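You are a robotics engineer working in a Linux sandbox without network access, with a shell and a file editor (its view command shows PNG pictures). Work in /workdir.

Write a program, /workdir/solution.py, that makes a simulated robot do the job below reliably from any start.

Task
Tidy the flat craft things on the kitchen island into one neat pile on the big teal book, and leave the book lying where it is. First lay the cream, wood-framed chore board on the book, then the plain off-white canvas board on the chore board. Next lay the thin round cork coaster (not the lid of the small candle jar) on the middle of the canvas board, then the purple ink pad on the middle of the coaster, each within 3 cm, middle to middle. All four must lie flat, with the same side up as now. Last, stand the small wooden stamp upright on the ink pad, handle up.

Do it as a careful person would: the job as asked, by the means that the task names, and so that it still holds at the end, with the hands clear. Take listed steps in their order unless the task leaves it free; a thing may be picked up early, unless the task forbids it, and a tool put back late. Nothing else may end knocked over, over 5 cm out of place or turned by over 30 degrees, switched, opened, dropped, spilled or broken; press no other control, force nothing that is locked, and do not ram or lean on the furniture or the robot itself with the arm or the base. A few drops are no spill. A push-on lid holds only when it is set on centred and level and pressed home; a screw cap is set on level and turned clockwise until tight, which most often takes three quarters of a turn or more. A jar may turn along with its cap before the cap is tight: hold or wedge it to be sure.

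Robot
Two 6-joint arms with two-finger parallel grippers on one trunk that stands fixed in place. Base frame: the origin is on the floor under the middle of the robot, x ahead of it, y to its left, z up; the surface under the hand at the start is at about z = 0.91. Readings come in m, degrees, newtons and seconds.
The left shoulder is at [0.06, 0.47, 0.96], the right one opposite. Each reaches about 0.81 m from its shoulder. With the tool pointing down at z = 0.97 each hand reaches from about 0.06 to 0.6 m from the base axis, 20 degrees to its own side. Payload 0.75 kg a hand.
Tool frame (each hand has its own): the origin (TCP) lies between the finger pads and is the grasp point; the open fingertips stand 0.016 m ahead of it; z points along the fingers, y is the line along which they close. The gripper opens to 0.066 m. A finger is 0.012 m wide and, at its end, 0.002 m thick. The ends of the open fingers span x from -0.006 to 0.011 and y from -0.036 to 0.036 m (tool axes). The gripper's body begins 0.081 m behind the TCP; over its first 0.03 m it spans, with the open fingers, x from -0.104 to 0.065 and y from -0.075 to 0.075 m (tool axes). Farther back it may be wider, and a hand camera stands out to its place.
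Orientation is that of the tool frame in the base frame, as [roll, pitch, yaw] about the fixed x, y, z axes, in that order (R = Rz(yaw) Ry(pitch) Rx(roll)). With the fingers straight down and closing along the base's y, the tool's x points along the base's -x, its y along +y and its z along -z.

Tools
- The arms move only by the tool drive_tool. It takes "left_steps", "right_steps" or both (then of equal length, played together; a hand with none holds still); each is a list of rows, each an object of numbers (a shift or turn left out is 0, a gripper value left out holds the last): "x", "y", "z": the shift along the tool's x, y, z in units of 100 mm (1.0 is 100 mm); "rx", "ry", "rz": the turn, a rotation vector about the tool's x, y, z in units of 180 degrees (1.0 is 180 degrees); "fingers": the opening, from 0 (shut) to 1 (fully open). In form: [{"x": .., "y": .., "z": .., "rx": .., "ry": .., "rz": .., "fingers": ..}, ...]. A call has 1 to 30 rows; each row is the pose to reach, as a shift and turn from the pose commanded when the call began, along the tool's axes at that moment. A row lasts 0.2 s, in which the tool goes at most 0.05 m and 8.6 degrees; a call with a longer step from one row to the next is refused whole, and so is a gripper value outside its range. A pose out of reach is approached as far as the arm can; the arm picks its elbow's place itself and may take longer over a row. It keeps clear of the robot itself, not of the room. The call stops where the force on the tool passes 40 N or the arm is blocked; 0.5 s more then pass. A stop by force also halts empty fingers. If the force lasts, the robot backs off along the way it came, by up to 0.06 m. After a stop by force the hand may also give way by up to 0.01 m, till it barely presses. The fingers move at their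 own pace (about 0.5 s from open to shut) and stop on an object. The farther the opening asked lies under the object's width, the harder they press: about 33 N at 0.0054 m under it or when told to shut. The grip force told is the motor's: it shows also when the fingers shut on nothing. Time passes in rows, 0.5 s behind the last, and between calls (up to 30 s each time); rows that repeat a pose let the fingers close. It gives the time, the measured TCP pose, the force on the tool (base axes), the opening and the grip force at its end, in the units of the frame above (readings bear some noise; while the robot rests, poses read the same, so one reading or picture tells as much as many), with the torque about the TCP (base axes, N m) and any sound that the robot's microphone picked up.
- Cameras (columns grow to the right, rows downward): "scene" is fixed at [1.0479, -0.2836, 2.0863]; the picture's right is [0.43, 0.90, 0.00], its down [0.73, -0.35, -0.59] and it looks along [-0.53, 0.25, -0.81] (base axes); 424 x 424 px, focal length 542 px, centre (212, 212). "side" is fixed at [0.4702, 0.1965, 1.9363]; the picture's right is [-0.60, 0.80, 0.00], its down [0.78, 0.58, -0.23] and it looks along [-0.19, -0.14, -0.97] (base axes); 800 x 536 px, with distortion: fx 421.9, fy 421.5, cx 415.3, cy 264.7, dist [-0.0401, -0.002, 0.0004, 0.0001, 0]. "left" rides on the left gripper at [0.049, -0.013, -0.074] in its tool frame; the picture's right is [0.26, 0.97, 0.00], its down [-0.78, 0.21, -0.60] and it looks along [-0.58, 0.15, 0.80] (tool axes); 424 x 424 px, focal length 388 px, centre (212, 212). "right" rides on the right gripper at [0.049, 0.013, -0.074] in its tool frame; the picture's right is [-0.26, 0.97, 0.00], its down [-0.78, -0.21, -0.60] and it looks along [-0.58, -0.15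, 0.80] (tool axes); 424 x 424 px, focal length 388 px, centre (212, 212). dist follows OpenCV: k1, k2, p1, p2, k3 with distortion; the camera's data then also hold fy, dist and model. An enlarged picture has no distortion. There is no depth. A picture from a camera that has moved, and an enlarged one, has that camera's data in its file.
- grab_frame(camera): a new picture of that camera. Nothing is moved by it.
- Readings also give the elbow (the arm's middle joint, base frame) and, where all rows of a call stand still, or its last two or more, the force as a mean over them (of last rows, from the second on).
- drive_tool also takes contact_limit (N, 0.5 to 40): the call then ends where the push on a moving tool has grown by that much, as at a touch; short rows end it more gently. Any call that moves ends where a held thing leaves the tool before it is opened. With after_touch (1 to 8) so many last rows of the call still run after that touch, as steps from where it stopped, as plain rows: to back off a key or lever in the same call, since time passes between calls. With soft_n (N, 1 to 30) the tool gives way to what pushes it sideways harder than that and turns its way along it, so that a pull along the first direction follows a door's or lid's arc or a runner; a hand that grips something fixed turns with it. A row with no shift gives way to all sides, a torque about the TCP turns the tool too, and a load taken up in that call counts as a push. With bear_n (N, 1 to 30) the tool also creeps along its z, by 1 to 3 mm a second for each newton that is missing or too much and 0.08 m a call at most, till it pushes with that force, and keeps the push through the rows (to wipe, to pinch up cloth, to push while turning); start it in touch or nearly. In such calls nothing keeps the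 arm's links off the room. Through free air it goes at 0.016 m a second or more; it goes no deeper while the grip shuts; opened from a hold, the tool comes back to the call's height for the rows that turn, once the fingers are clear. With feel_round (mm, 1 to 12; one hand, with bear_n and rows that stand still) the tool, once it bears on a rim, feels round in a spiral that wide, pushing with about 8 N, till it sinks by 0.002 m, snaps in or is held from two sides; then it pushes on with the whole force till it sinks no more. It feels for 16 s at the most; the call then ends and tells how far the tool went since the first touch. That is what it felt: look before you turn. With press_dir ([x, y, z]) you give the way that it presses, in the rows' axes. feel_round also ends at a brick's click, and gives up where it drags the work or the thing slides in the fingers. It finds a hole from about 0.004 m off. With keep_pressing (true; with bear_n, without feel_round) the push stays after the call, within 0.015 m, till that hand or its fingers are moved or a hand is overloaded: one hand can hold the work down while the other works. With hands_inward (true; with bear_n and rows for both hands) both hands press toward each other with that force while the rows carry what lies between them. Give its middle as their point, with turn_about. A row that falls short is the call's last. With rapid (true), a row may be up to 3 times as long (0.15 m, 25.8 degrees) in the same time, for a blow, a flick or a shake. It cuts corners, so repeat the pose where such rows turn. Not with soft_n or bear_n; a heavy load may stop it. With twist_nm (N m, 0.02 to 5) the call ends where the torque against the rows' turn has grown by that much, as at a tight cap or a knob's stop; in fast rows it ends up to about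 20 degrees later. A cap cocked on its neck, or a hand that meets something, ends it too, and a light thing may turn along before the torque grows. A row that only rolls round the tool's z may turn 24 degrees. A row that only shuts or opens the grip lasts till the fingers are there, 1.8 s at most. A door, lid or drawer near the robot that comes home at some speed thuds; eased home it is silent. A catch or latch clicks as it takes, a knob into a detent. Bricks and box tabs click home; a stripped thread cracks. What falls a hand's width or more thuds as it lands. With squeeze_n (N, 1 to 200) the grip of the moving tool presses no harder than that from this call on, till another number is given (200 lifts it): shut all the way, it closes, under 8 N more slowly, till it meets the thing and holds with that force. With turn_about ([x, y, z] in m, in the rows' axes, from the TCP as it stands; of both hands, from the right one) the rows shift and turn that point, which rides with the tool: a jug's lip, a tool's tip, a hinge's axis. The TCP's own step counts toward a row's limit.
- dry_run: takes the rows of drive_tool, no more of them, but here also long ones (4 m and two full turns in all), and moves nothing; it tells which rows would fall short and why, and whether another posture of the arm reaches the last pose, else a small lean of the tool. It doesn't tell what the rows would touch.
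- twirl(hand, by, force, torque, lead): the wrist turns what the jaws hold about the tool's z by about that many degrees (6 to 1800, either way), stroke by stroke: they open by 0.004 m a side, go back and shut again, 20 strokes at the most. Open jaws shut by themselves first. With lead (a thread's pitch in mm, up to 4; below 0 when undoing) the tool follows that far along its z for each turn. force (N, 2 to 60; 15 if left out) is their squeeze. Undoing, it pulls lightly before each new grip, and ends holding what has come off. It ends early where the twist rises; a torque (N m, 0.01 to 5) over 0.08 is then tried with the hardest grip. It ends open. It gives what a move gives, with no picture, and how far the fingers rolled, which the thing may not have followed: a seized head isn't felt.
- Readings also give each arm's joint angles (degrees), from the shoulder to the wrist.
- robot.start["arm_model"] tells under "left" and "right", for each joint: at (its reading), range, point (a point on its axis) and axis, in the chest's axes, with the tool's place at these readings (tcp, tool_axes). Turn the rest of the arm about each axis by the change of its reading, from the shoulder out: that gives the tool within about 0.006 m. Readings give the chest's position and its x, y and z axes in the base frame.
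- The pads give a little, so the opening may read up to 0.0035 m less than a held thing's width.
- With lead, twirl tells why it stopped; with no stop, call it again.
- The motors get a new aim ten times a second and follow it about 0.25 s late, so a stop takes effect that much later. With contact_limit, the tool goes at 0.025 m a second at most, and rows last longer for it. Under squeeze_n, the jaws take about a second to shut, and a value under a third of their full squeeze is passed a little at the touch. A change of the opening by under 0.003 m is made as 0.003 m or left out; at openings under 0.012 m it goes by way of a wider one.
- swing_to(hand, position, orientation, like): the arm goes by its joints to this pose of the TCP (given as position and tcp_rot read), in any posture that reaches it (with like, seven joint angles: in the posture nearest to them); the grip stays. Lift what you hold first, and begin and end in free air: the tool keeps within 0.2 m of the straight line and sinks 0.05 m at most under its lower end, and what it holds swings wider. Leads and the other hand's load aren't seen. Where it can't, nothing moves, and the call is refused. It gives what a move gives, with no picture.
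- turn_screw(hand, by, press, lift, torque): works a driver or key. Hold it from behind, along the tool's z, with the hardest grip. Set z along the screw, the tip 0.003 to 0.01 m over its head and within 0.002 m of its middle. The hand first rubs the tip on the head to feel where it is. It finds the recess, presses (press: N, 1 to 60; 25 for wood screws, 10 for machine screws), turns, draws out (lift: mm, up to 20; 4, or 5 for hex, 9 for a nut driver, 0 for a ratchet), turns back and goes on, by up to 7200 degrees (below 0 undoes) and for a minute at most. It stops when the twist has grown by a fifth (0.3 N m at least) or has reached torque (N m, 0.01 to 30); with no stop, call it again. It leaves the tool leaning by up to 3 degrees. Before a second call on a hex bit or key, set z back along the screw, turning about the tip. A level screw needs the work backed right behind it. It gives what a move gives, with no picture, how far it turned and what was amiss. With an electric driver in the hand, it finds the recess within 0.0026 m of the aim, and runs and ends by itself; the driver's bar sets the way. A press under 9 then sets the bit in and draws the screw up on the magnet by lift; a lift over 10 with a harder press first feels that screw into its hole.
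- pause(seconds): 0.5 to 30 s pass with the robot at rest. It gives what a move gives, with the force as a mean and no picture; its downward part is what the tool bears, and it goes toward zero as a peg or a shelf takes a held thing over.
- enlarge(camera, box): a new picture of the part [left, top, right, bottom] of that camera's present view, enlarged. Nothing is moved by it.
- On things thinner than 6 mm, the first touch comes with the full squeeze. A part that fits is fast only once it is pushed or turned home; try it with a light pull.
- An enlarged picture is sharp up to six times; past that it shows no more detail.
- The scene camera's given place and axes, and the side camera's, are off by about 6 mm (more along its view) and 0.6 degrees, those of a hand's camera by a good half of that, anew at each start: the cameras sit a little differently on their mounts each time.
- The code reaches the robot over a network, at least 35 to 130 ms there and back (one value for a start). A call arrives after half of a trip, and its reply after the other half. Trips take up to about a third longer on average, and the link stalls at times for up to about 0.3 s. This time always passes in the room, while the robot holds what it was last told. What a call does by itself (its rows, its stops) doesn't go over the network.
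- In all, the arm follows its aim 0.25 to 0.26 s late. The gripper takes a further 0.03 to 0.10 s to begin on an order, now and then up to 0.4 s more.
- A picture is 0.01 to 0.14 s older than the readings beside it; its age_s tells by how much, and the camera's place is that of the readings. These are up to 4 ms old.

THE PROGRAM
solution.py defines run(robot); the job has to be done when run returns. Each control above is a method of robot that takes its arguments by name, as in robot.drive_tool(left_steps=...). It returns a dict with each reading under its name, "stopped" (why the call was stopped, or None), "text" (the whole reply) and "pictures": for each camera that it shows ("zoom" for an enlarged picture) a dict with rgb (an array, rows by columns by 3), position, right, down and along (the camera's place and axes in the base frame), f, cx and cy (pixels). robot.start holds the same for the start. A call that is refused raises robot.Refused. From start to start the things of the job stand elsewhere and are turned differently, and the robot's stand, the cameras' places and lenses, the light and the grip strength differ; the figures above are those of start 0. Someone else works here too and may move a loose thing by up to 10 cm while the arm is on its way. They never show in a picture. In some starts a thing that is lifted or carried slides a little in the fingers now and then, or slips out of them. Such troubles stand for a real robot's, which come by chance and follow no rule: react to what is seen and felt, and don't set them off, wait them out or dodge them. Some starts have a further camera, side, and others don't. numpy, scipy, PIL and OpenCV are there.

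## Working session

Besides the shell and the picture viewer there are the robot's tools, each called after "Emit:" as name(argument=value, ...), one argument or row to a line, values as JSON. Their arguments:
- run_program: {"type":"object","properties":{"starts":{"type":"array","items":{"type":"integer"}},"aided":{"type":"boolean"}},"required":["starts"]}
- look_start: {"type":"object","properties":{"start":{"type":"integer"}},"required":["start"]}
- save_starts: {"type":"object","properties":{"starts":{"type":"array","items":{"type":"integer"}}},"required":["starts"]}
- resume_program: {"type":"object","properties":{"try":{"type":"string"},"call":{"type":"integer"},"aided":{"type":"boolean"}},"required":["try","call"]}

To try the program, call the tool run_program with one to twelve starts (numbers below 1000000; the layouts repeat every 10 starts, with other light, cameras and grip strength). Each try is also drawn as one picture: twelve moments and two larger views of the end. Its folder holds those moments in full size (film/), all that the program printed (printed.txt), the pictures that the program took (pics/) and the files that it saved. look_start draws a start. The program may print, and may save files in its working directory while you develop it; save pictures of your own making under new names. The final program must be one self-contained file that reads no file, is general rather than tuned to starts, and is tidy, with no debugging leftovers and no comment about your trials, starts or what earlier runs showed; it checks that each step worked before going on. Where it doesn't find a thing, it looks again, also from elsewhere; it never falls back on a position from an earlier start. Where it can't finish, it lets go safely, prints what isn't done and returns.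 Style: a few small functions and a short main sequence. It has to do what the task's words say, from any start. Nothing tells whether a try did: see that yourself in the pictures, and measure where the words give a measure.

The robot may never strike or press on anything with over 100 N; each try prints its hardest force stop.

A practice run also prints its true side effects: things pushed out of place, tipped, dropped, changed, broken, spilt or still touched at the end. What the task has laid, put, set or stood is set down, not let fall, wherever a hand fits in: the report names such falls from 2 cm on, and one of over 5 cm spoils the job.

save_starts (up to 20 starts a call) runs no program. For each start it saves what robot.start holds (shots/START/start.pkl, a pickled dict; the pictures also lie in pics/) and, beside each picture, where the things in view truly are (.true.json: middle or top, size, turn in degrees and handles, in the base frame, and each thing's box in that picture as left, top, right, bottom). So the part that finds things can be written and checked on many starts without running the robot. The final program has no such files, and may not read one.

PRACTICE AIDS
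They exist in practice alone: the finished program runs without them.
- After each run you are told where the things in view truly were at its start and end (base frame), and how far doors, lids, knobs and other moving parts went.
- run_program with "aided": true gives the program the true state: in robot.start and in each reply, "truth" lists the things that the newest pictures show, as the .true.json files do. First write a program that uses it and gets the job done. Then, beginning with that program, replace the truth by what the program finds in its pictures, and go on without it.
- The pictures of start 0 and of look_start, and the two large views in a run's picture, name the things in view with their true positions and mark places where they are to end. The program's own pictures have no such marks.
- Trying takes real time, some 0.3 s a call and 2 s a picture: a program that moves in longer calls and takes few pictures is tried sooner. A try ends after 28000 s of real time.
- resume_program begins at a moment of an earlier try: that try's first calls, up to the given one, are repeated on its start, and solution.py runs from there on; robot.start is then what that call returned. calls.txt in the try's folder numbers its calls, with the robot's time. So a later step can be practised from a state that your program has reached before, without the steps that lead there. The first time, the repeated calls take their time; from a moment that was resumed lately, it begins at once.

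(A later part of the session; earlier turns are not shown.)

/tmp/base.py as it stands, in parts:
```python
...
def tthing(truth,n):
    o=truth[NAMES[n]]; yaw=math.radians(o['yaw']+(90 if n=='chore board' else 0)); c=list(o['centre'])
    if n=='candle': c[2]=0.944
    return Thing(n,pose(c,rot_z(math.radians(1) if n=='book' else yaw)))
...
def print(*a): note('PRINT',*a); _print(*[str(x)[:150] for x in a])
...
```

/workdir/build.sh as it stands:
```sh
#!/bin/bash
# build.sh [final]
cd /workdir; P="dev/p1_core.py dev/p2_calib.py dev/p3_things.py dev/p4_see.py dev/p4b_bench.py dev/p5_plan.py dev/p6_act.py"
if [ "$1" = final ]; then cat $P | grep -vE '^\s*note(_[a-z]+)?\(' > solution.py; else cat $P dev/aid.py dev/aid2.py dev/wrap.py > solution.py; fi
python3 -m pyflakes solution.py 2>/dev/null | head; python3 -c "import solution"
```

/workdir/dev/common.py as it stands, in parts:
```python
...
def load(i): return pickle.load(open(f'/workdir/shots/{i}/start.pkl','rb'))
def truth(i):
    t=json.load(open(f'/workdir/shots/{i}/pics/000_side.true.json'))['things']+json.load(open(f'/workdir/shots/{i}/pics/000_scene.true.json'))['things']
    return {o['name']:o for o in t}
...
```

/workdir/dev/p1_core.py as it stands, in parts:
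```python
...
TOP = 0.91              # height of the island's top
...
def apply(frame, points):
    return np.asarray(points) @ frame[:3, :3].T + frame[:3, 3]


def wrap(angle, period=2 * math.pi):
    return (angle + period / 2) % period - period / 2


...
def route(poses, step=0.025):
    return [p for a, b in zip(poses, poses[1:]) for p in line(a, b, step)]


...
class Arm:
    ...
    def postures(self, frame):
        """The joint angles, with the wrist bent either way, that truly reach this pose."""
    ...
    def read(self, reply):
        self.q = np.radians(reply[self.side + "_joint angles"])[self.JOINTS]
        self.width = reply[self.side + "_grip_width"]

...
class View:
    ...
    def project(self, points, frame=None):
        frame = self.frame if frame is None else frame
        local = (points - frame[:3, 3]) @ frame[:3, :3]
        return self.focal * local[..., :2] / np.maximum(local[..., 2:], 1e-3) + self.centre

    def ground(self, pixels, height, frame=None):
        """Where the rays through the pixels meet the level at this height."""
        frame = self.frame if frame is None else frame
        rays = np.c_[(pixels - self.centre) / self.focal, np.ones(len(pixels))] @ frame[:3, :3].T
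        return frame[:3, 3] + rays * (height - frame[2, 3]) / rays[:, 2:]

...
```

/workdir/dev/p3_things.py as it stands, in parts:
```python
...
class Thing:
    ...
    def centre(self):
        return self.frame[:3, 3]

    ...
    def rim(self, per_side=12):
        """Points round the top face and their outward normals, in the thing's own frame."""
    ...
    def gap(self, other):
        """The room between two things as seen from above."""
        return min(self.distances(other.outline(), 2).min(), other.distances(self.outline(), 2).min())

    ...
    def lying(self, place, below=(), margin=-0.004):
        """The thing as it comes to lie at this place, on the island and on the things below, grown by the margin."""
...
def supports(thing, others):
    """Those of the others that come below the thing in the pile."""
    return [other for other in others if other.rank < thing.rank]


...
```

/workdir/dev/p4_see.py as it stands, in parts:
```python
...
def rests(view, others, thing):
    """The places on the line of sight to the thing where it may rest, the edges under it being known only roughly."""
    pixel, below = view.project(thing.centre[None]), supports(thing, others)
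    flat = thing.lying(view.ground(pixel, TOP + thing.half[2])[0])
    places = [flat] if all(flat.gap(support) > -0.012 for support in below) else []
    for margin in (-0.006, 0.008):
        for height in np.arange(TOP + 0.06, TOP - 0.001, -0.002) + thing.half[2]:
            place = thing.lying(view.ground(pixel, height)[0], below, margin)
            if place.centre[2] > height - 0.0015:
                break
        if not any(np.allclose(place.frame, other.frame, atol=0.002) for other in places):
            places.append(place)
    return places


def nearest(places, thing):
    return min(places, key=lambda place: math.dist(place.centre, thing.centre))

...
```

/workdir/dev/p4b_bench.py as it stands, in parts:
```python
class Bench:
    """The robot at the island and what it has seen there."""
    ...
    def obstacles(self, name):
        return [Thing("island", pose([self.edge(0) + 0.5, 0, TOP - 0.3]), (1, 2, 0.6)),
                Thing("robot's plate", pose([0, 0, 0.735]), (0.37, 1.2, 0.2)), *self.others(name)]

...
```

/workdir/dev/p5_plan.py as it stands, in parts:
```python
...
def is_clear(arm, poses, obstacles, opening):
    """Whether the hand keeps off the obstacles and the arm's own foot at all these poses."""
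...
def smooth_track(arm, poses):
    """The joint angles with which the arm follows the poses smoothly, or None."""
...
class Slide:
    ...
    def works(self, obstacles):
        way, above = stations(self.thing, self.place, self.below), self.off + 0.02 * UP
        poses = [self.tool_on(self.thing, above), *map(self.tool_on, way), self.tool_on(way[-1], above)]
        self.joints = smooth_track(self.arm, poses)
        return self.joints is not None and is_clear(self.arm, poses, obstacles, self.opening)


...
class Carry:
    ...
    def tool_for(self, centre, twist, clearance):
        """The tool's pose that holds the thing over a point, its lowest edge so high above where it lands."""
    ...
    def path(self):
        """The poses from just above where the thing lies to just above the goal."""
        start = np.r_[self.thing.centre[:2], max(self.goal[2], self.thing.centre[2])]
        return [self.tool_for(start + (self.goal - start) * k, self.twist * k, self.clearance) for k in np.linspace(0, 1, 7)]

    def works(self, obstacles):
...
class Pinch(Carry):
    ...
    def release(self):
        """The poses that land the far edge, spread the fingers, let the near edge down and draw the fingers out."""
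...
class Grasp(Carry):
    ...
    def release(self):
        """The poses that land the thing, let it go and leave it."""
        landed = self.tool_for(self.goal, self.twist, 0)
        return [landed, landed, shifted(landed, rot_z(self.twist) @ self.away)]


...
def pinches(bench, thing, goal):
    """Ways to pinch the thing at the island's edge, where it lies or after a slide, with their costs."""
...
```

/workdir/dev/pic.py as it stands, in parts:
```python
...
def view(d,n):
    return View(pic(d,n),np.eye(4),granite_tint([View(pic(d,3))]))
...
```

```bash
cd /workdir; python3 - <<'E'
def sub(p,a,b):
    s=open(p).read(); assert s.count(a)==1,(p,a,s.count(a)); open(p,'w').write(s.replace(a,b))
p='dev/p4_see.py'
sub(p,'''    pixel, below = view.project(thing.centre[None]), supports(thing, others)
    flat = thing.lying(view.ground(pixel, TOP + thing.half[2])[0])
    places = [flat] if all(flat.gap(support) > -0.012 for support in below) else []
''','''    pixel, below, places = view.project(thing.centre[None]), supports(thing, others), []
''')
sub(p,'''            places.append(place)
    return places
''','''            places.append(place)
    flat = thing.lying(view.ground(pixel, TOP + thing.half[2])[0])
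    if all(place.tilt > 0.01 for place in places) and all(flat.gap(support) > -0.012 for support in below):
        places.append(flat)
    return places
''')
E
./build.sh; python3 dev/t_plan.py | cut -c1-170
```

```text
0 chore board  l Push [-0.021  0.008] xf 0.9 slant 19 dip 90 elb 1.32 0.4
0 chore board  l Lay phi -2 in 0.063 ytd [0. 3. 8.] 0.016 askew 0 [-0.076 -0.001] elb 1.82 0.3
0 chore board  l Drag [0.076 0.001] xf -0.5 slant 0 dip 75 elb 1.19 0.1
0 canvas board r Push [-0.057  0.003] xf 0.9 slant 15 dip 75 elb 0.94 0.4
0 canvas board r Lay phi -18 in 0.073 ytd [ 0. 19.  8.] 0.016 askew 0 [-0.073 -0.001] elb 1.61 0.3
0 canvas board l Push [0.073 0.001] xf -1.0 slant 1 dip 90 elb 1.36 0.0
0 coaster      r Push [-0.043  0.244] xf 1.0 slant 0 dip 90 elb 1.67 1.0
0 coaster      r Pinch phi -85 in 0.021 ytd [ 0. 30. 26.] 0.016 askew -56 [0. 0.] elb 0.92 0.7
0 ink pad      l Grasp phi 5 in 0.364 ytd [ 5. -4. 65.] 0.016 askew 0 [0. 0.] elb 1.06 0.2
0 stamp        l Grasp phi 40 in 0.369 ytd [-32.   0.  45.] 0.016 askew 39 [0. 0.] elb 0.93 0.4
1 chore board  l Drag [-0.063 -0.006] xf 0.8 slant 0 dip 90 elb 1.67 0.5
1 chore board  l Lay phi 45 in 0.062 ytd [  0. -44.   8.] 0.016 askew 0 [-0.103 -0.002] elb 2.44 0.3
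1 chore board  l Drag [0.103 0.002] xf -0.5 slant 0 dip 75 elb 0.91 0.1
1 canvas board r Push [-0.056  0.02 ] xf 0.9 slant 21 dip 90 elb 1.06 0.5
1 canvas board r Lay phi 1 in 0.068 ytd [0. 0. 8.] 0.016 askew 0 [-0.071 -0.001] elb 1.36 0.4
1 canvas board l Push [0.071 0.001] xf -1.0 slant 1 dip 90 elb 1.09 0.0
1 coaster      r Push [-0.169  0.233] xf 1.0 slant 0 dip 90 elb 1.56 1.0
1 coaster      r Pinch phi -31 in 0.021 ytd [ 0. 15. 26.] 0.016 askew -17 [0. 0.] elb 1.08 1.0
1 ink pad      l Push [-0.138  0.   ] xf 0.9 slant 9 dip 60 elb 0.79 5.1
1 ink pad      l Grasp phi 18 in 0.24 ytd [ 18. -17.  65.] 0.016 askew 0 [0. 0.] elb 0.98 0.4
1 stamp        l Grasp phi 69 in 0.318 ytd [-29.   0.  65.] 0.016 askew 68 [0. 0.] elb 0.94 0.1
2 chore board  l Push [-0.073  0.004] xf 1.0 slant 6 dip 90 elb 1.54 2.3
2 chore board  l Lay phi -87 in 0.031 ytd [ 30. -67.   8.] 0.016 askew 25 [-0.114 -0.002] elb 2.16 4.1
2 chore board  l Drag [0.114 0.002] xf -0.5 slant 0 dip 75 elb 1.18 0.1
2 canvas board r Push [-0.014 -0.002] xf 0.9 slant 14 dip 75 elb 1.01 0.5
2 canvas board r Lay phi -4 in 0.068 ytd [0. 5. 8.] 0.016 askew 0 [-0.072 -0.001] elb 1.22 0.4
2 canvas board l Push [0.072 0.001] xf -1.0 slant 1 dip 90 elb 1.36 0.0
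2 coaster      r Push [-0.103  0.228] xf 1.0 slant 0 dip 90 elb 1.61 1.0
2 coaster      r Pinch phi 79 in 0.021 ytd [ 0. 30. 26.] 0.016 askew -72 [0. 0.] elb 0.92 0.8
2 ink pad      l Grasp phi -87 in 0.353 ytd [273.  -2.  40.] 0.026 askew -90 [0. 0.] elb 0.89 2.5
2 stamp        l Grasp phi 14 in 0.349 ytd [-26.   0.  60.] 0.016 askew 13 [0. 0.] elb 0.95 0.1
3 chore board  l Push [-0.03  -0.033] xf 0.9 slant 27 dip 90 elb 1.56 0.4
3 chore board  l Lay phi -16 in 0.067 ytd [ 0. 17.  8.] 0.016 askew 0 [-0.077 -0.001] elb 1.1 0.3
3 chore board  l Push [0.077 0.001] xf -1.0 slant 1 dip 90 elb 0.88 0.4
3 canvas board r Push [-0.068 -0.001] xf 0.9 slant 3 dip 60 elb 1.13 0.5
3 canvas board r Lay phi -2 in 0.068 ytd [0. 3. 8.] 0.016 askew 0 [-0.071 -0.001] elb 1.45 0.4
3 canvas board l Push [0.071 0.001] xf -1.0 slant 0 dip 90 elb 0.9 0.0
3 coaster      r Push [-0.051  0.22 ] xf 1.0 slant 0 dip 90 elb 1.69 1.0
3 coaster      r Pinch phi 45 in 0.021 ytd [ 0. 15. 26.] 0.016 askew 59 [0. 0.] elb 0.9 1.0
3 ink pad      l Grasp phi -89 in 0.269 ytd [271.   0.  60.] 0.016 askew -90 [0. 0.] elb 0.88 0.4
3 stamp        l Grasp phi -38 in 0.384 ytd [-47. -15.  25.] 0.016 askew -54 [0. 0.] elb 0.68 3.9
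4 chore board  l Drag [-0.028 -0.007] xf 0.7 slant 0 dip 90 elb 1.94 0.7
4 chore board  l Lay phi 65 in 0.05 ytd [ 30. -64.   8.] 0.016 askew 0 [-0.076 -0.001] elb 2.13 0.4
4 chore board  l Drag [0.076 0.001] xf -0.5 slant 0 dip 75 elb 1.19 0.1
4 canvas board r Push [-0.051  0.006] xf 1.0 slant 14 dip 90 elb 0.82 0.4
4 canvas board r Lay phi 22 in 0.061 ytd [ 20. -21.   8.] 0.016 askew 0 [-0.071 -0.001] elb 0.96 0.3
4 canvas board l Push [0.071 0.001] xf -1.0 slant 1 dip 90 elb 1.36 0.0
4 coaster      r Push [-0.09   0.239] xf 1.0 slant 0 dip 90 elb 1.63 0.9
4 coaster      r Pinch phi -77 in 0.021 ytd [ 0. 30. 26.] 0.016 askew -48 [0. 0.] elb 0.92 0.9
4 ink pad      l Grasp phi 33 in 0.364 ytd [ 33. -22.  70.] 0.016 askew 10 [0. 0.] elb 0.64 2.4
4 stamp        l Grasp phi 67 in 0.268 ytd [-22.   0.  65.] 0.016 askew 66 [0. 0.] elb 1.27 0.1
5 chore board  l Drag [-0.034 -0.014] xf 0.6 slant 0 dip 90 elb 1.9 0.7
5 chore board  l Lay phi 73 in 0.057 ytd [ 40. -72.   8.] 0.016 askew 0 [-0.076 -0.001] elb 1.93 0.3
5 chore board  l Drag [0.076 0.001] xf -0.5 slant 0 dip 75 elb 1.19 0.1
5 canvas board r Push [-0.073  0.019] xf 1.0 slant 9 dip 75 elb 1.08 0.5
5 canvas board r Lay phi -6 in 0.069 ytd [0. 7. 8.] 0.016 askew 0 [-0.072 -0.001] elb 1.28 0.3
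5 canvas board l Push [0.072 0.001] xf -1.0 slant 1 dip 90 elb 1.36 0.0
5 coaster      r Push [-0.032  0.223] xf 1.0 slant 0 dip 90 elb 1.67 1.0
5 coaster      r Pinch phi -3 in 0.021 ytd [ 0. 30. 26.] 0.016 askew 26 [0. 0.] elb 0.92 0.8
5 ink pad      l Grasp phi -13 in 0.277 ytd [-13.  14.  65.] 0.016 askew 0 [0. 0.] elb 1.26 0.4
5 stamp        l Grasp phi -83 in 0.382 ytd [-26.   0.  50.] 0.016 askew -84 [0. 0.] elb 0.94 0.5
6 chore board  l Drag [-0.052 -0.033] xf 0.6 slant 0 dip 90 elb 1.87 0.7
6 chore board  l Lay phi -19 in 0.067 ytd [20. 20. 20.] 0.016 askew 0 [-0.089 -0.002] elb 0.95 0.4
6 chore board  l Drag [0.089 0.002] xf -0.6 slant 0 dip 90 elb 1.03 0.0
6 canvas board r Push [-0.045  0.018] xf 0.9 slant 22 dip 75 elb 1.05 0.5
6 canvas board r Lay phi 1 in 0.067 ytd [10.  0.  8.] 0.016 askew 0 [-0.072 -0.001] elb 1.03 0.3
6 canvas board l Push [0.072 0.001] xf -1.0 slant 1 dip 90 elb 1.57 0.0
6 coaster      r Push [-0.171  0.248] xf 1.0 slant 0 dip 90 elb 1.35 1.3
6 coaster      l Pinch phi -84 in 0.021 ytd [ 0.  0. 26.] 0.016 askew -85 [0. 0.] elb 1.33 1.1
6 ink pad      l Grasp phi 18 in 0.355 ytd [ 18. -17.  65.] 0.016 askew 0 [0. 0.] elb 1.2 0.3
6 stamp        l Grasp phi 19 in 0.338 ytd [-29.   0.  60.] 0.016 askew 18 [0. 0.] elb 0.89 0.2
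7 chore board  l Push [-0.047 -0.016] xf 0.9 slant 19 dip 90 elb 1.26 0.4
7 chore board  l Lay phi 38 in 0.061 ytd [ 10. -37.   8.] 0.016 askew 0 [-0.077 -0.001] elb 2.39 0.3
7 chore board  l Drag [0.077 0.001] xf -0.6 slant 0 dip 75 elb 0.93 0.1
7 canvas board r Push [-0.039  0.004] xf 0.9 slant 6 dip 60 elb 1.12 0.4
7 canvas board r Lay phi -12 in 0.07 ytd [ 0. 13.  8.] 0.016 askew 0 [-0.073 -0.001] elb 1.44 0.3
7 canvas board l Push [0.073 0.001] xf -1.0 slant 0 dip 90 elb 1.2 0.0
7 coaster      r Push [-0.092  0.228] xf 1.0 slant 0 dip 90 elb 1.47 1.7
7 coaster      l Pinch phi -82 in 0.021 ytd [ 0.  0. 26.] 0.016 askew -83 [0. 0.] elb 0.96 1.8
7 ink pad      l Grasp phi -50 in 0.301 ytd [310. -39.  65.] 0.016 askew -90 [0. 0.] elb 1.08 0.1
7 stamp        l Grasp phi -40 in 0.395 ytd [-17.   0.  45.] 0.016 askew -41 [0. 0.] elb 0.87 0.6
8 chore board  l Push [-0.111  0.005] xf 0.9 slant 27 dip 90 elb 1.26 0.6
8 chore board  l Lay phi 61 in 0.047 ytd [ 30. -60.   8.] 0.016 askew 0 [-0.077 -0.001] elb 2.15 0.4
8 chore board  l Drag [0.077 0.001] xf -0.5 slant 0 dip 75 elb 1.19 0.1
8 canvas board r Push [-0.044  0.008] xf 1.0 slant 10 dip 75 elb 1.11 0.4
8 canvas board r Lay phi 0 in 0.068 ytd [0. 1. 8.] 0.016 askew 0 [-0.071 -0.001] elb 1.06 0.3
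8 canvas board l Push [0.071 0.001] xf -1.0 slant 1 dip 90 elb 1.36 0.0
8 coaster      r Push [-0.138  0.236] xf 1.0 slant 0 dip 90 elb 1.58 0.9
8 coaster      r Pinch phi 84 in 0.021 ytd [ 0. 30. 26.] 0.016 askew -67 [0. 0.] elb 0.92 0.6
8 ink pad      l Grasp phi -38 in 0.359 ytd [-38.  39.  65.] 0.026 askew 0 [0. 0.] elb 1.12 0.3
8 stamp        l Grasp phi -84 in 0.315 ytd [-24.   0.  65.] 0.016 askew -85 [0. 0.] elb 1.14 0.1
9 chore board  l Drag [-0.077 -0.033] xf 0.6 slant 0 dip 90 elb 1.6 0.5
9 chore board  l Lay phi -16 in 0.067 ytd [ 0. 17.  8.] 0.016 askew 0 [-0.077 -0.001] elb 1.08 0.3
9 chore board  l Drag [0.077 0.001] xf -0.5 slant 0 dip 75 elb 0.92 0.1
9 canvas board r Push [-0.093  0.01 ] xf 1.0 slant 6 dip 90 elb 1.17 0.5
9 canvas board r Lay phi -90 in 0.037 ytd [ 0. 91. 20.] 0.016 askew 0 [ 0.001 -0.052] elb 1.72 0.4
9 canvas board r Push [-0.001  0.052] xf -1.0 slant 0 dip 75 elb 1.09 0.0
9 coaster      r Push [-0.167  0.233] xf 1.0 slant 0 dip 90 elb 1.57 0.7
9 coaster      r Pinch phi 84 in 0.021 ytd [ 0. 15. 26.] 0.016 askew -82 [0. 0.] elb 1.08 0.4
9 ink pad      l Grasp phi 26 in 0.402 ytd [ 26. -25.  40.] 0.016 askew 0 [0. 0.] elb 0.92 0.3
9 stamp        l Grasp phi 41 in 0.364 ytd [-32.   0.  45.] 0.016 askew 40 [0. 0.] elb 0.94 0.3
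```

```bash
cd /workdir; cat > /tmp/t4.py <<'E'
import sys,time; sys.path.insert(0,'/workdir'); sys.path.insert(0,'/workdir/dev')
import common, solution as S, numpy as np, collections
class Rb: pass
r=Rb(); r.start=common.load(2); tr=common.truth(2); b=S.Bench(r)
b.things=T={n:S.tthing(tr,n) for n in S.NAMES}; book=T['book']; b.front=(0,book.centre[0]-0.155)
t=T['chore board']; goal=np.r_[book.centre[:2],.941]; obs=b.obstacles(t.name)
for cost,make in sorted(S.pinches(b,t,goal),key=lambda w:w[0]):
    c=make(); ask=abs(np.degrees(S.wrap(t.yaw+c.twist-book.yaw,np.pi)))
    if ask>11 or c.arm.side!='left' or round(np.degrees(c.dip)) not in (8,20): continue
    path,rel=c.path(),c.release()
    why=[]
    if not S.apply(c.held,t.rim()[0])[:,2].min()>-.055: why.append('palm')
    P=[*c.approach,*path,*rel]
    bad=[i for i,f in enumerate(P) if not c.arm.postures(f)]
    if bad: why.append(f'reach{bad}')
    elif S.smooth_track(c.arm,P) is None: why.append('track')
    for nm,(poses,w) in zip('apr',((c.approach,c.opening),([c.approach[-1],*path,rel[0]],c.loose),(rel[1:],S.OPEN))):
        for o in [None]+obs:
            if not S.is_clear(c.arm,[poses[0],*S.route(poses)],[o] if o else [],w): why.append(nm+':'+(o.name if o else 'foot')); 
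            if not o and why and why[-1].endswith('foot'): break
    print(round(cost,2),np.degrees([c.yaw,c.twist,c.dip]).round(),round(ask),(c.goal-goal)[:2].round(3),why,c.works(obs))
E
python3 /tmp/t4.py | head -70
```

```text
1.71 [ 0. 88.  8.] 0 [ 0.001 -0.056] ['reach[7, 8, 9, 10, 11, 12, 13, 14, 15, 16]', 'a:foot'] False
1.72 [  0. -92.   8.] 0 [-0.001  0.056] ['a:foot', 'p:foot'] False
1.76 [10. 88.  8.] 0 [ 0.001 -0.057] ['reach[7, 8, 9, 10, 11, 12, 13, 14, 15, 16]', 'p:island', 'p:book', 'p:canvas board', 'r:island', 'r:canvas board'] False
1.77 [-10.  88.   8.] 0 [ 0.001 -0.058] ['reach[8, 9, 10, 11, 12, 13, 14, 15, 16]', 'a:foot', 'p:foot'] False
1.77 [ 10. -92.   8.] 0 [-0.001  0.057] ['p:foot'] False
1.78 [-10. -92.   8.] 0 [-0.001  0.058] ['a:foot', 'p:foot'] False
1.82 [20. 88.  8.] 0 [ 0.001 -0.058] ['reach[6, 7, 8, 9, 10, 11, 12, 13, 14, 15, 16]', 'p:island', 'p:book', 'p:canvas board', 'p:candle', 'r:island', 'r:canvas board', 'r:candle'] False
1.83 [ 20. -92.   8.] 0 [-0.001  0.058] ['p:foot'] False
1.84 [-20.  88.   8.] 0 [ 0.001 -0.058] ['reach[1, 2, 8, 9, 10, 11, 12, 13, 14, 15, 16]', 'a:foot', 'p:foot'] False
1.85 [-20. -92.   8.] 0 [-0.001  0.058] ['reach[1, 2, 4]', 'a:foot', 'p:foot'] False
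1.9 [30. 88.  8.] 0 [ 0.001 -0.057] ['reach[6, 7, 8, 9, 10, 11, 12, 13, 14, 15, 16]', 'p:island', 'p:book', 'p:canvas board', 'p:candle', 'r:island', 'r:canvas board', 'r:candle'] False
1.91 [ 30. -92.   8.] 0 [-0.001  0.057] ['p:foot'] False
1.92 [ 0. 88. 20.] 0 [ 0.001 -0.056] ['reach[7, 8, 9, 10, 11, 12, 13, 14, 15, 16]', 'a:foot'] False
1.92 [-30.  88.   8.] 0 [ 0.001 -0.056] ['reach[0, 1, 2, 3, 8, 9, 10, 11, 12, 13, 14, 15, 16]', 'a:foot', 'p:foot'] False
1.93 [  0. -92.  20.] 0 [-0.001  0.056] ['track', 'a:foot', 'p:foot'] False
1.93 [-30. -92.   8.] 0 [-0.001  0.056] ['reach[0, 1, 2, 3, 4]', 'a:foot', 'p:foot'] False
1.97 [10. 88. 20.] 0 [ 0.001 -0.057] ['reach[7, 8, 9, 10, 11, 12, 13, 14, 15, 16]', 'r:canvas board'] False
1.98 [ 10. -92.  20.] 0 [-0.001  0.057] ['p:foot'] False
1.98 [-10.  88.  20.] 0 [ 0.001 -0.058] ['reach[8, 9, 10, 11, 12, 13, 14, 15, 16]', 'a:foot', 'p:foot'] False
1.99 [40. 88.  8.] 0 [ 0.001 -0.055] ['reach[5, 6, 7, 8, 9, 10, 11, 12, 13, 14, 15, 16]', 'p:island', 'p:book', 'p:candle', 'r:island', 'r:candle'] False
1.99 [40. 88.  8.] 0 [0.118 0.002] ['reach[5, 6, 7, 8, 9, 10, 11, 12, 13, 14, 15, 16]', 'p:island', 'p:book', 'r:island'] False
2.0 [-10. -92.  20.] 0 [-0.001  0.058] ['track', 'a:foot', 'p:foot'] False
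2.0 [ 40. -92.   8.] 0 [-0.118 -0.002] ['r:foot'] False
2.0 [ 40. -92.   8.] 0 [-0.001  0.055] ['track', 'p:island', 'r:foot'] False
2.03 [-40.  88.   8.] 0 [-0.108 -0.002] ['reach[0, 1, 2, 3, 9, 10, 11, 12, 13, 14, 15, 16]', 'a:foot', 'p:foot'] False
2.03 [-40.  88.   8.] 0 [ 0.001 -0.054] ['reach[0, 1, 2, 3, 9, 10, 11, 12, 13, 14, 15, 16]', 'a:foot', 'p:foot'] False
2.04 [-40. -92.   8.] 0 [0.108 0.002] ['reach[0, 1, 2, 3, 9, 10, 11, 12, 13, 14, 15, 16]', 'a:foot', 'p:foot'] False
2.04 [-40. -92.   8.] 0 [-0.001  0.054] ['reach[0, 1, 2, 3]', 'a:foot', 'p:foot'] False
2.04 [20. 88. 20.] 0 [ 0.001 -0.058] ['reach[6, 7, 8, 9, 10, 11, 12, 13, 14, 15, 16]', 'r:island', 'r:canvas board'] False
2.05 [ 20. -92.  20.] 0 [-0.001  0.058] ['p:foot'] False
2.07 [-20.  88.  20.] 0 [ 0.001 -0.058] ['reach[1, 2, 8, 9, 10, 11, 12, 13, 14, 15, 16]', 'a:foot', 'p:foot'] False
2.08 [-20. -92.  20.] 0 [-0.001  0.058] ['reach[1, 2]', 'a:foot', 'p:foot'] False
2.1 [50. 88.  8.] 0 [ 0.001 -0.053] ['reach[4, 5, 6, 7, 8, 9, 10, 11, 12, 13, 14, 15, 16]', 'a:island', 'a:book', 'p:island', 'p:book', 'p:candle', 'r:island'] False
2.1 [50. 88.  8.] 0 [0.099 0.002] ['reach[4, 5, 6, 7, 8, 9, 10, 11, 12, 13, 14, 15, 16]', 'a:island', 'a:book', 'p:island', 'p:book', 'r:island'] False
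2.11 [ 50. -92.   8.] 0 [-0.099 -0.002] ['a:island', 'a:book', 'p:island', 'p:book', 'r:foot'] False
2.11 [ 50. -92.   8.] 0 [-0.001  0.053] ['track', 'a:island', 'a:book', 'p:island', 'p:book', 'r:foot'] False
2.14 [30. 88. 20.] 0 [ 0.001 -0.057] ['reach[6, 7, 8, 9, 10, 11, 12, 13, 14, 15, 16]', 'r:canvas board'] False
2.15 [ 30. -92.  20.] 0 [-0.001  0.057] ['p:foot'] False
2.17 [-50.  88.   8.] 0 [-0.082 -0.001] ['reach[0, 1, 2, 3, 4, 15, 16]', 'a:foot', 'p:foot'] False
2.17 [-50.  88.   8.] 0 [ 0.001 -0.051] ['reach[0, 1, 2, 3, 4, 9, 10, 11, 12, 13, 14, 15, 16]', 'a:foot', 'p:foot'] False
2.18 [-30.  88.  20.] 0 [ 0.001 -0.056] ['reach[0, 1, 2, 8, 9, 10, 11, 12, 13, 14, 15, 16]', 'a:foot', 'p:foot'] False
2.18 [-50. -92.   8.] 0 [0.082 0.001] ['reach[0, 1, 2, 3, 9, 10, 11, 12, 13, 14, 15, 16]', 'a:foot', 'p:foot'] False
2.18 [-50. -92.   8.] 0 [-0.001  0.051] ['reach[0, 1, 2, 3, 9, 10, 11, 12, 13, 14, 15, 16]', 'a:foot', 'p:foot'] False
2.19 [-30. -92.  20.] 0 [-0.001  0.056] ['reach[0, 1, 2]', 'a:foot', 'p:foot'] False
2.25 [40. 88. 20.] 0 [ 0.001 -0.055] ['reach[5, 6, 7, 8, 9, 10, 11, 12, 13, 14, 15, 16]'] False
2.25 [40. 88. 20.] 0 [0.118 0.002] ['reach[5, 6, 7, 8, 9, 10, 11, 12, 13, 14, 15, 16]'] False
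2.26 [ 40. -92.  20.] 0 [-0.118 -0.002] ['r:foot'] False
2.26 [ 40. -92.  20.] 0 [-0.001  0.055] ['track', 'r:foot'] False
2.32 [-40.  88.  20.] 0 [-0.108 -0.002] ['reach[0, 1, 2, 9, 10, 11, 12, 13, 14, 15, 16]', 'a:foot', 'p:foot'] False
2.32 [-40.  88.  20.] 0 [ 0.001 -0.054] ['reach[0, 1, 2, 9, 10, 11, 12, 13, 14, 15, 16]', 'a:foot', 'p:foot'] False
2.33 [-40. -92.  20.] 0 [0.108 0.002] ['reach[0, 1, 2, 9, 10, 11, 12, 13, 14, 15, 16]', 'a:foot', 'p:foot'] False
2.33 [-40. -92.  20.] 0 [-0.001  0.054] ['reach[0, 1, 2]', 'a:foot', 'p:foot'] False
2.42 [50. 88. 20.] 0 [ 0.001 -0.053] ['reach[4, 5, 6, 7, 8, 9, 10, 11, 12, 13, 14, 15, 16]', 'a:island', 'a:book', 'p:island', 'p:book', 'r:island'] False
2.42 [50. 88. 20.] 0 [0.099 0.002] ['reach[5, 6, 7, 8, 9, 10, 11, 12, 13, 14, 15, 16]', 'a:island', 'a:book', 'p:island', 'p:book', 'r:island'] False
2.43 [ 50. -92.  20.] 0 [-0.099 -0.002] ['a:island', 'a:book', 'p:island', 'p:book', 'r:foot'] False
2.43 [ 50. -92.  20.] 0 [-0.001  0.053] ['track', 'a:island', 'a:book', 'p:island', 'p:book', 'r:foot'] False
2.53 [-50.  88.  20.] 0 [-0.082 -0.001] ['reach[0, 1, 2, 16]', 'a:foot', 'p:foot'] False
2.53 [-50.  88.  20.] 0 [ 0.001 -0.051] ['reach[0, 1, 2, 9, 10, 11, 12, 13, 14, 15, 16]', 'a:foot', 'p:foot'] False
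2.54 [-50. -92.  20.] 0 [0.082 0.001] ['reach[0, 1, 2, 8, 9, 10, 11, 12, 13, 14, 15, 16]', 'a:foot', 'p:foot'] False
2.54 [-50. -92.  20.] 0 [-0.001  0.051] ['reach[0, 1, 2, 9, 10, 11, 12, 13, 14, 15, 16]', 'a:foot', 'p:foot'] False
2.55 [ 0. 78.  8.] 10 [ 0.001 -0.059] ['reach[8, 9, 10, 11, 12, 13, 14, 15, 16]', 'a:foot'] False
2.56 [  0. -82.   8.] 10 [-0.001  0.058] ['a:foot', 'p:foot'] False
2.61 [10. 78.  8.] 10 [ 0.001 -0.056] ['reach[7, 8, 9, 10, 11, 12, 13, 14, 15, 16]', 'p:island', 'p:book', 'p:canvas board', 'r:island', 'r:canvas board'] False
2.61 [ 0. 98.  8.] 10 [ 0.001 -0.058] ['reach[7, 8, 9, 10, 11, 12, 13, 14, 15, 16]', 'a:foot'] False
2.61 [-10.  78.   8.] 10 [ 0.001 -0.062] ['reach[8, 9, 10, 11, 12, 13, 14, 15, 16]', 'a:foot', 'p:foot'] False
2.62 [ 10. -82.   8.] 10 [-0.001  0.061] ['p:foot'] False
2.62 [   0. -102.    8.] 10 [-0.001  0.059] ['a:foot', 'p:foot'] False
2.62 [-10. -82.   8.] 10 [-0.001  0.055] ['a:foot', 'p:foot'] False
2.66 [10. 98.  8.] 10 [ 0.001 -0.061] ['reach[6, 7, 8, 9, 10, 11, 12, 13, 14, 15, 16]', 'p:island', 'p:book', 'p:canvas board', 'p:candle', 'r:island', 'r:canvas board', 'r:candle'] False
2.67 [-10.  98.   8.] 10 [ 0.001 -0.055] ['reach[7, 8, 9, 10, 11, 12, 13, 14, 15, 16]', 'a:foot', 'p:foot'] FalseTraceback (most recent call last):
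  File "/tmp/t4.py", line 21, in <module>
    print(round(cost,2),np.degrees([c.yaw,c.twist,c.dip]).round(),round(ask),(c.goal-goal)[:2].round(3),why,c.works(obs))
    ~~~~~^^^^^^^^^^^^^^^^^^^^^^^^^^^^^^^^^^^^^^^^^^^^^^^^^^^^^^^^^^^^^^^^^^^^^^^^^^^^^^^^^^^^^^^^^^^^^^^^^^^^^^^^^^^^^^^^
BrokenPipeError: [Errno 32] Broken pipe
```

```bash
cd /workdir; python3 dev/t_plan.py | cut -c1-170 | sed 's/ [0-9.]*$//' > /tmp/plan_a.txt; python3 - <<'E'
def sub(p,a,b):
    s=open(p).read(); assert s.count(a)==1,(p,a,s.count(a)); open(p,'w').write(s.replace(a,b))
sub('dev/p5_plan.py','''        """The poses from just above where the thing lies to just above the goal."""
        start = np.r_[self.thing.centre[:2], max(self.goal[2], self.thing.centre[2])]
        return [self.tool_for(start + (self.goal - start) * k, self.twist * k, self.clearance) for k in np.linspace(0, 1, 7)]
''','''        """The poses from just above where the thing lies to just above the goal; a big turn is made late, where there is room."""
        start, late = np.r_[self.thing.centre[:2], max(self.goal[2], self.thing.centre[2])], 1 + abs(self.twist)
        return [self.tool_for(start + (self.goal - start) * k, self.twist * k ** late, self.clearance) for k in np.linspace(0, 1, 7)]
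''')
E
./build.sh; python3 dev/t_plan.py | cut -c1-170 | sed 's/ [0-9.]*$//' > /tmp/plan_b.txt; diff /tmp/plan_a.txt /tmp/plan_b.txt
```

```text
12c12
< 1 chore board  l Lay phi 45 in 0.062 ytd [  0. -44.   8.] 0.016 askew 0 [-0.103 -0.002] elb 2.44
---
> 1 chore board  l Lay phi 45 in 0.062 ytd [  0. -44.   8.] 0.016 askew 0 [-0.103 -0.002] elb 2.41
22,24c22,24
< 2 chore board  l Push [-0.073  0.004] xf 1.0 slant 6 dip 90 elb 1.54
< 2 chore board  l Lay phi -87 in 0.031 ytd [ 30. -67.   8.] 0.016 askew 25 [-0.114 -0.002] elb 2.16
< 2 chore board  l Drag [0.114 0.002] xf -0.5 slant 0 dip 75 elb 1.18
---
> 2 chore board  l Push [-0.072  0.004] xf 1.0 slant 6 dip 90 elb 1.54
> 2 chore board  l Lay phi -87 in 0.032 ytd [ 10. -92.  20.] 0.016 askew 0 [-0.001  0.057] elb 2.06
> 2 chore board  l Drag [ 0.001 -0.057] xf -0.7 slant 0 dip 75 elb 1.19
43c43
< 4 chore board  l Lay phi 65 in 0.05 ytd [ 30. -64.   8.] 0.016 askew 0 [-0.076 -0.001] elb 2.13
---
> 4 chore board  l Lay phi 65 in 0.05 ytd [ 30. -64.   8.] 0.016 askew 0 [-0.076 -0.001] elb 2.04
50c50
< 4 ink pad      l Grasp phi 33 in 0.364 ytd [ 33. -22.  70.] 0.016 askew 10 [0. 0.] elb 0.64
---
> 4 ink pad      l Grasp phi 33 in 0.364 ytd [ 33. -32.  70.] 0.016 askew 0 [0. 0.] elb 0.64
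52,54c52,54
< 5 chore board  l Drag [-0.034 -0.014] xf 0.6 slant 0 dip 90 elb 1.9
< 5 chore board  l Lay phi 73 in 0.057 ytd [ 40. -72.   8.] 0.016 askew 0 [-0.076 -0.001] elb 1.93
< 5 chore board  l Drag [0.076 0.001] xf -0.5 slant 0 dip 75 elb 1.19
---
> 5 chore board  l Drag [-0.052 -0.014] xf 0.7 slant 0 dip 90 elb 1.9
> 5 chore board  l Lay phi 73 in 0.039 ytd [ 10. -72.  20.] 0.016 askew 0 [-0.001  0.057] elb 2.28
> 5 chore board  l Drag [ 0.001 -0.057] xf -0.7 slant 0 dip 75 elb 1.19
73c73
< 7 chore board  l Lay phi 38 in 0.061 ytd [ 10. -37.   8.] 0.016 askew 0 [-0.077 -0.001] elb 2.39
---
> 7 chore board  l Lay phi 38 in 0.061 ytd [ 10. -37.   8.] 0.016 askew 0 [-0.077 -0.001] elb 2.38
83c83
< 8 chore board  l Lay phi 61 in 0.047 ytd [ 30. -60.   8.] 0.016 askew 0 [-0.077 -0.001] elb 2.15
---
> 8 chore board  l Lay phi 61 in 0.047 ytd [ 30. -60.   8.] 0.016 askew 0 [-0.077 -0.001] elb 2.05
```

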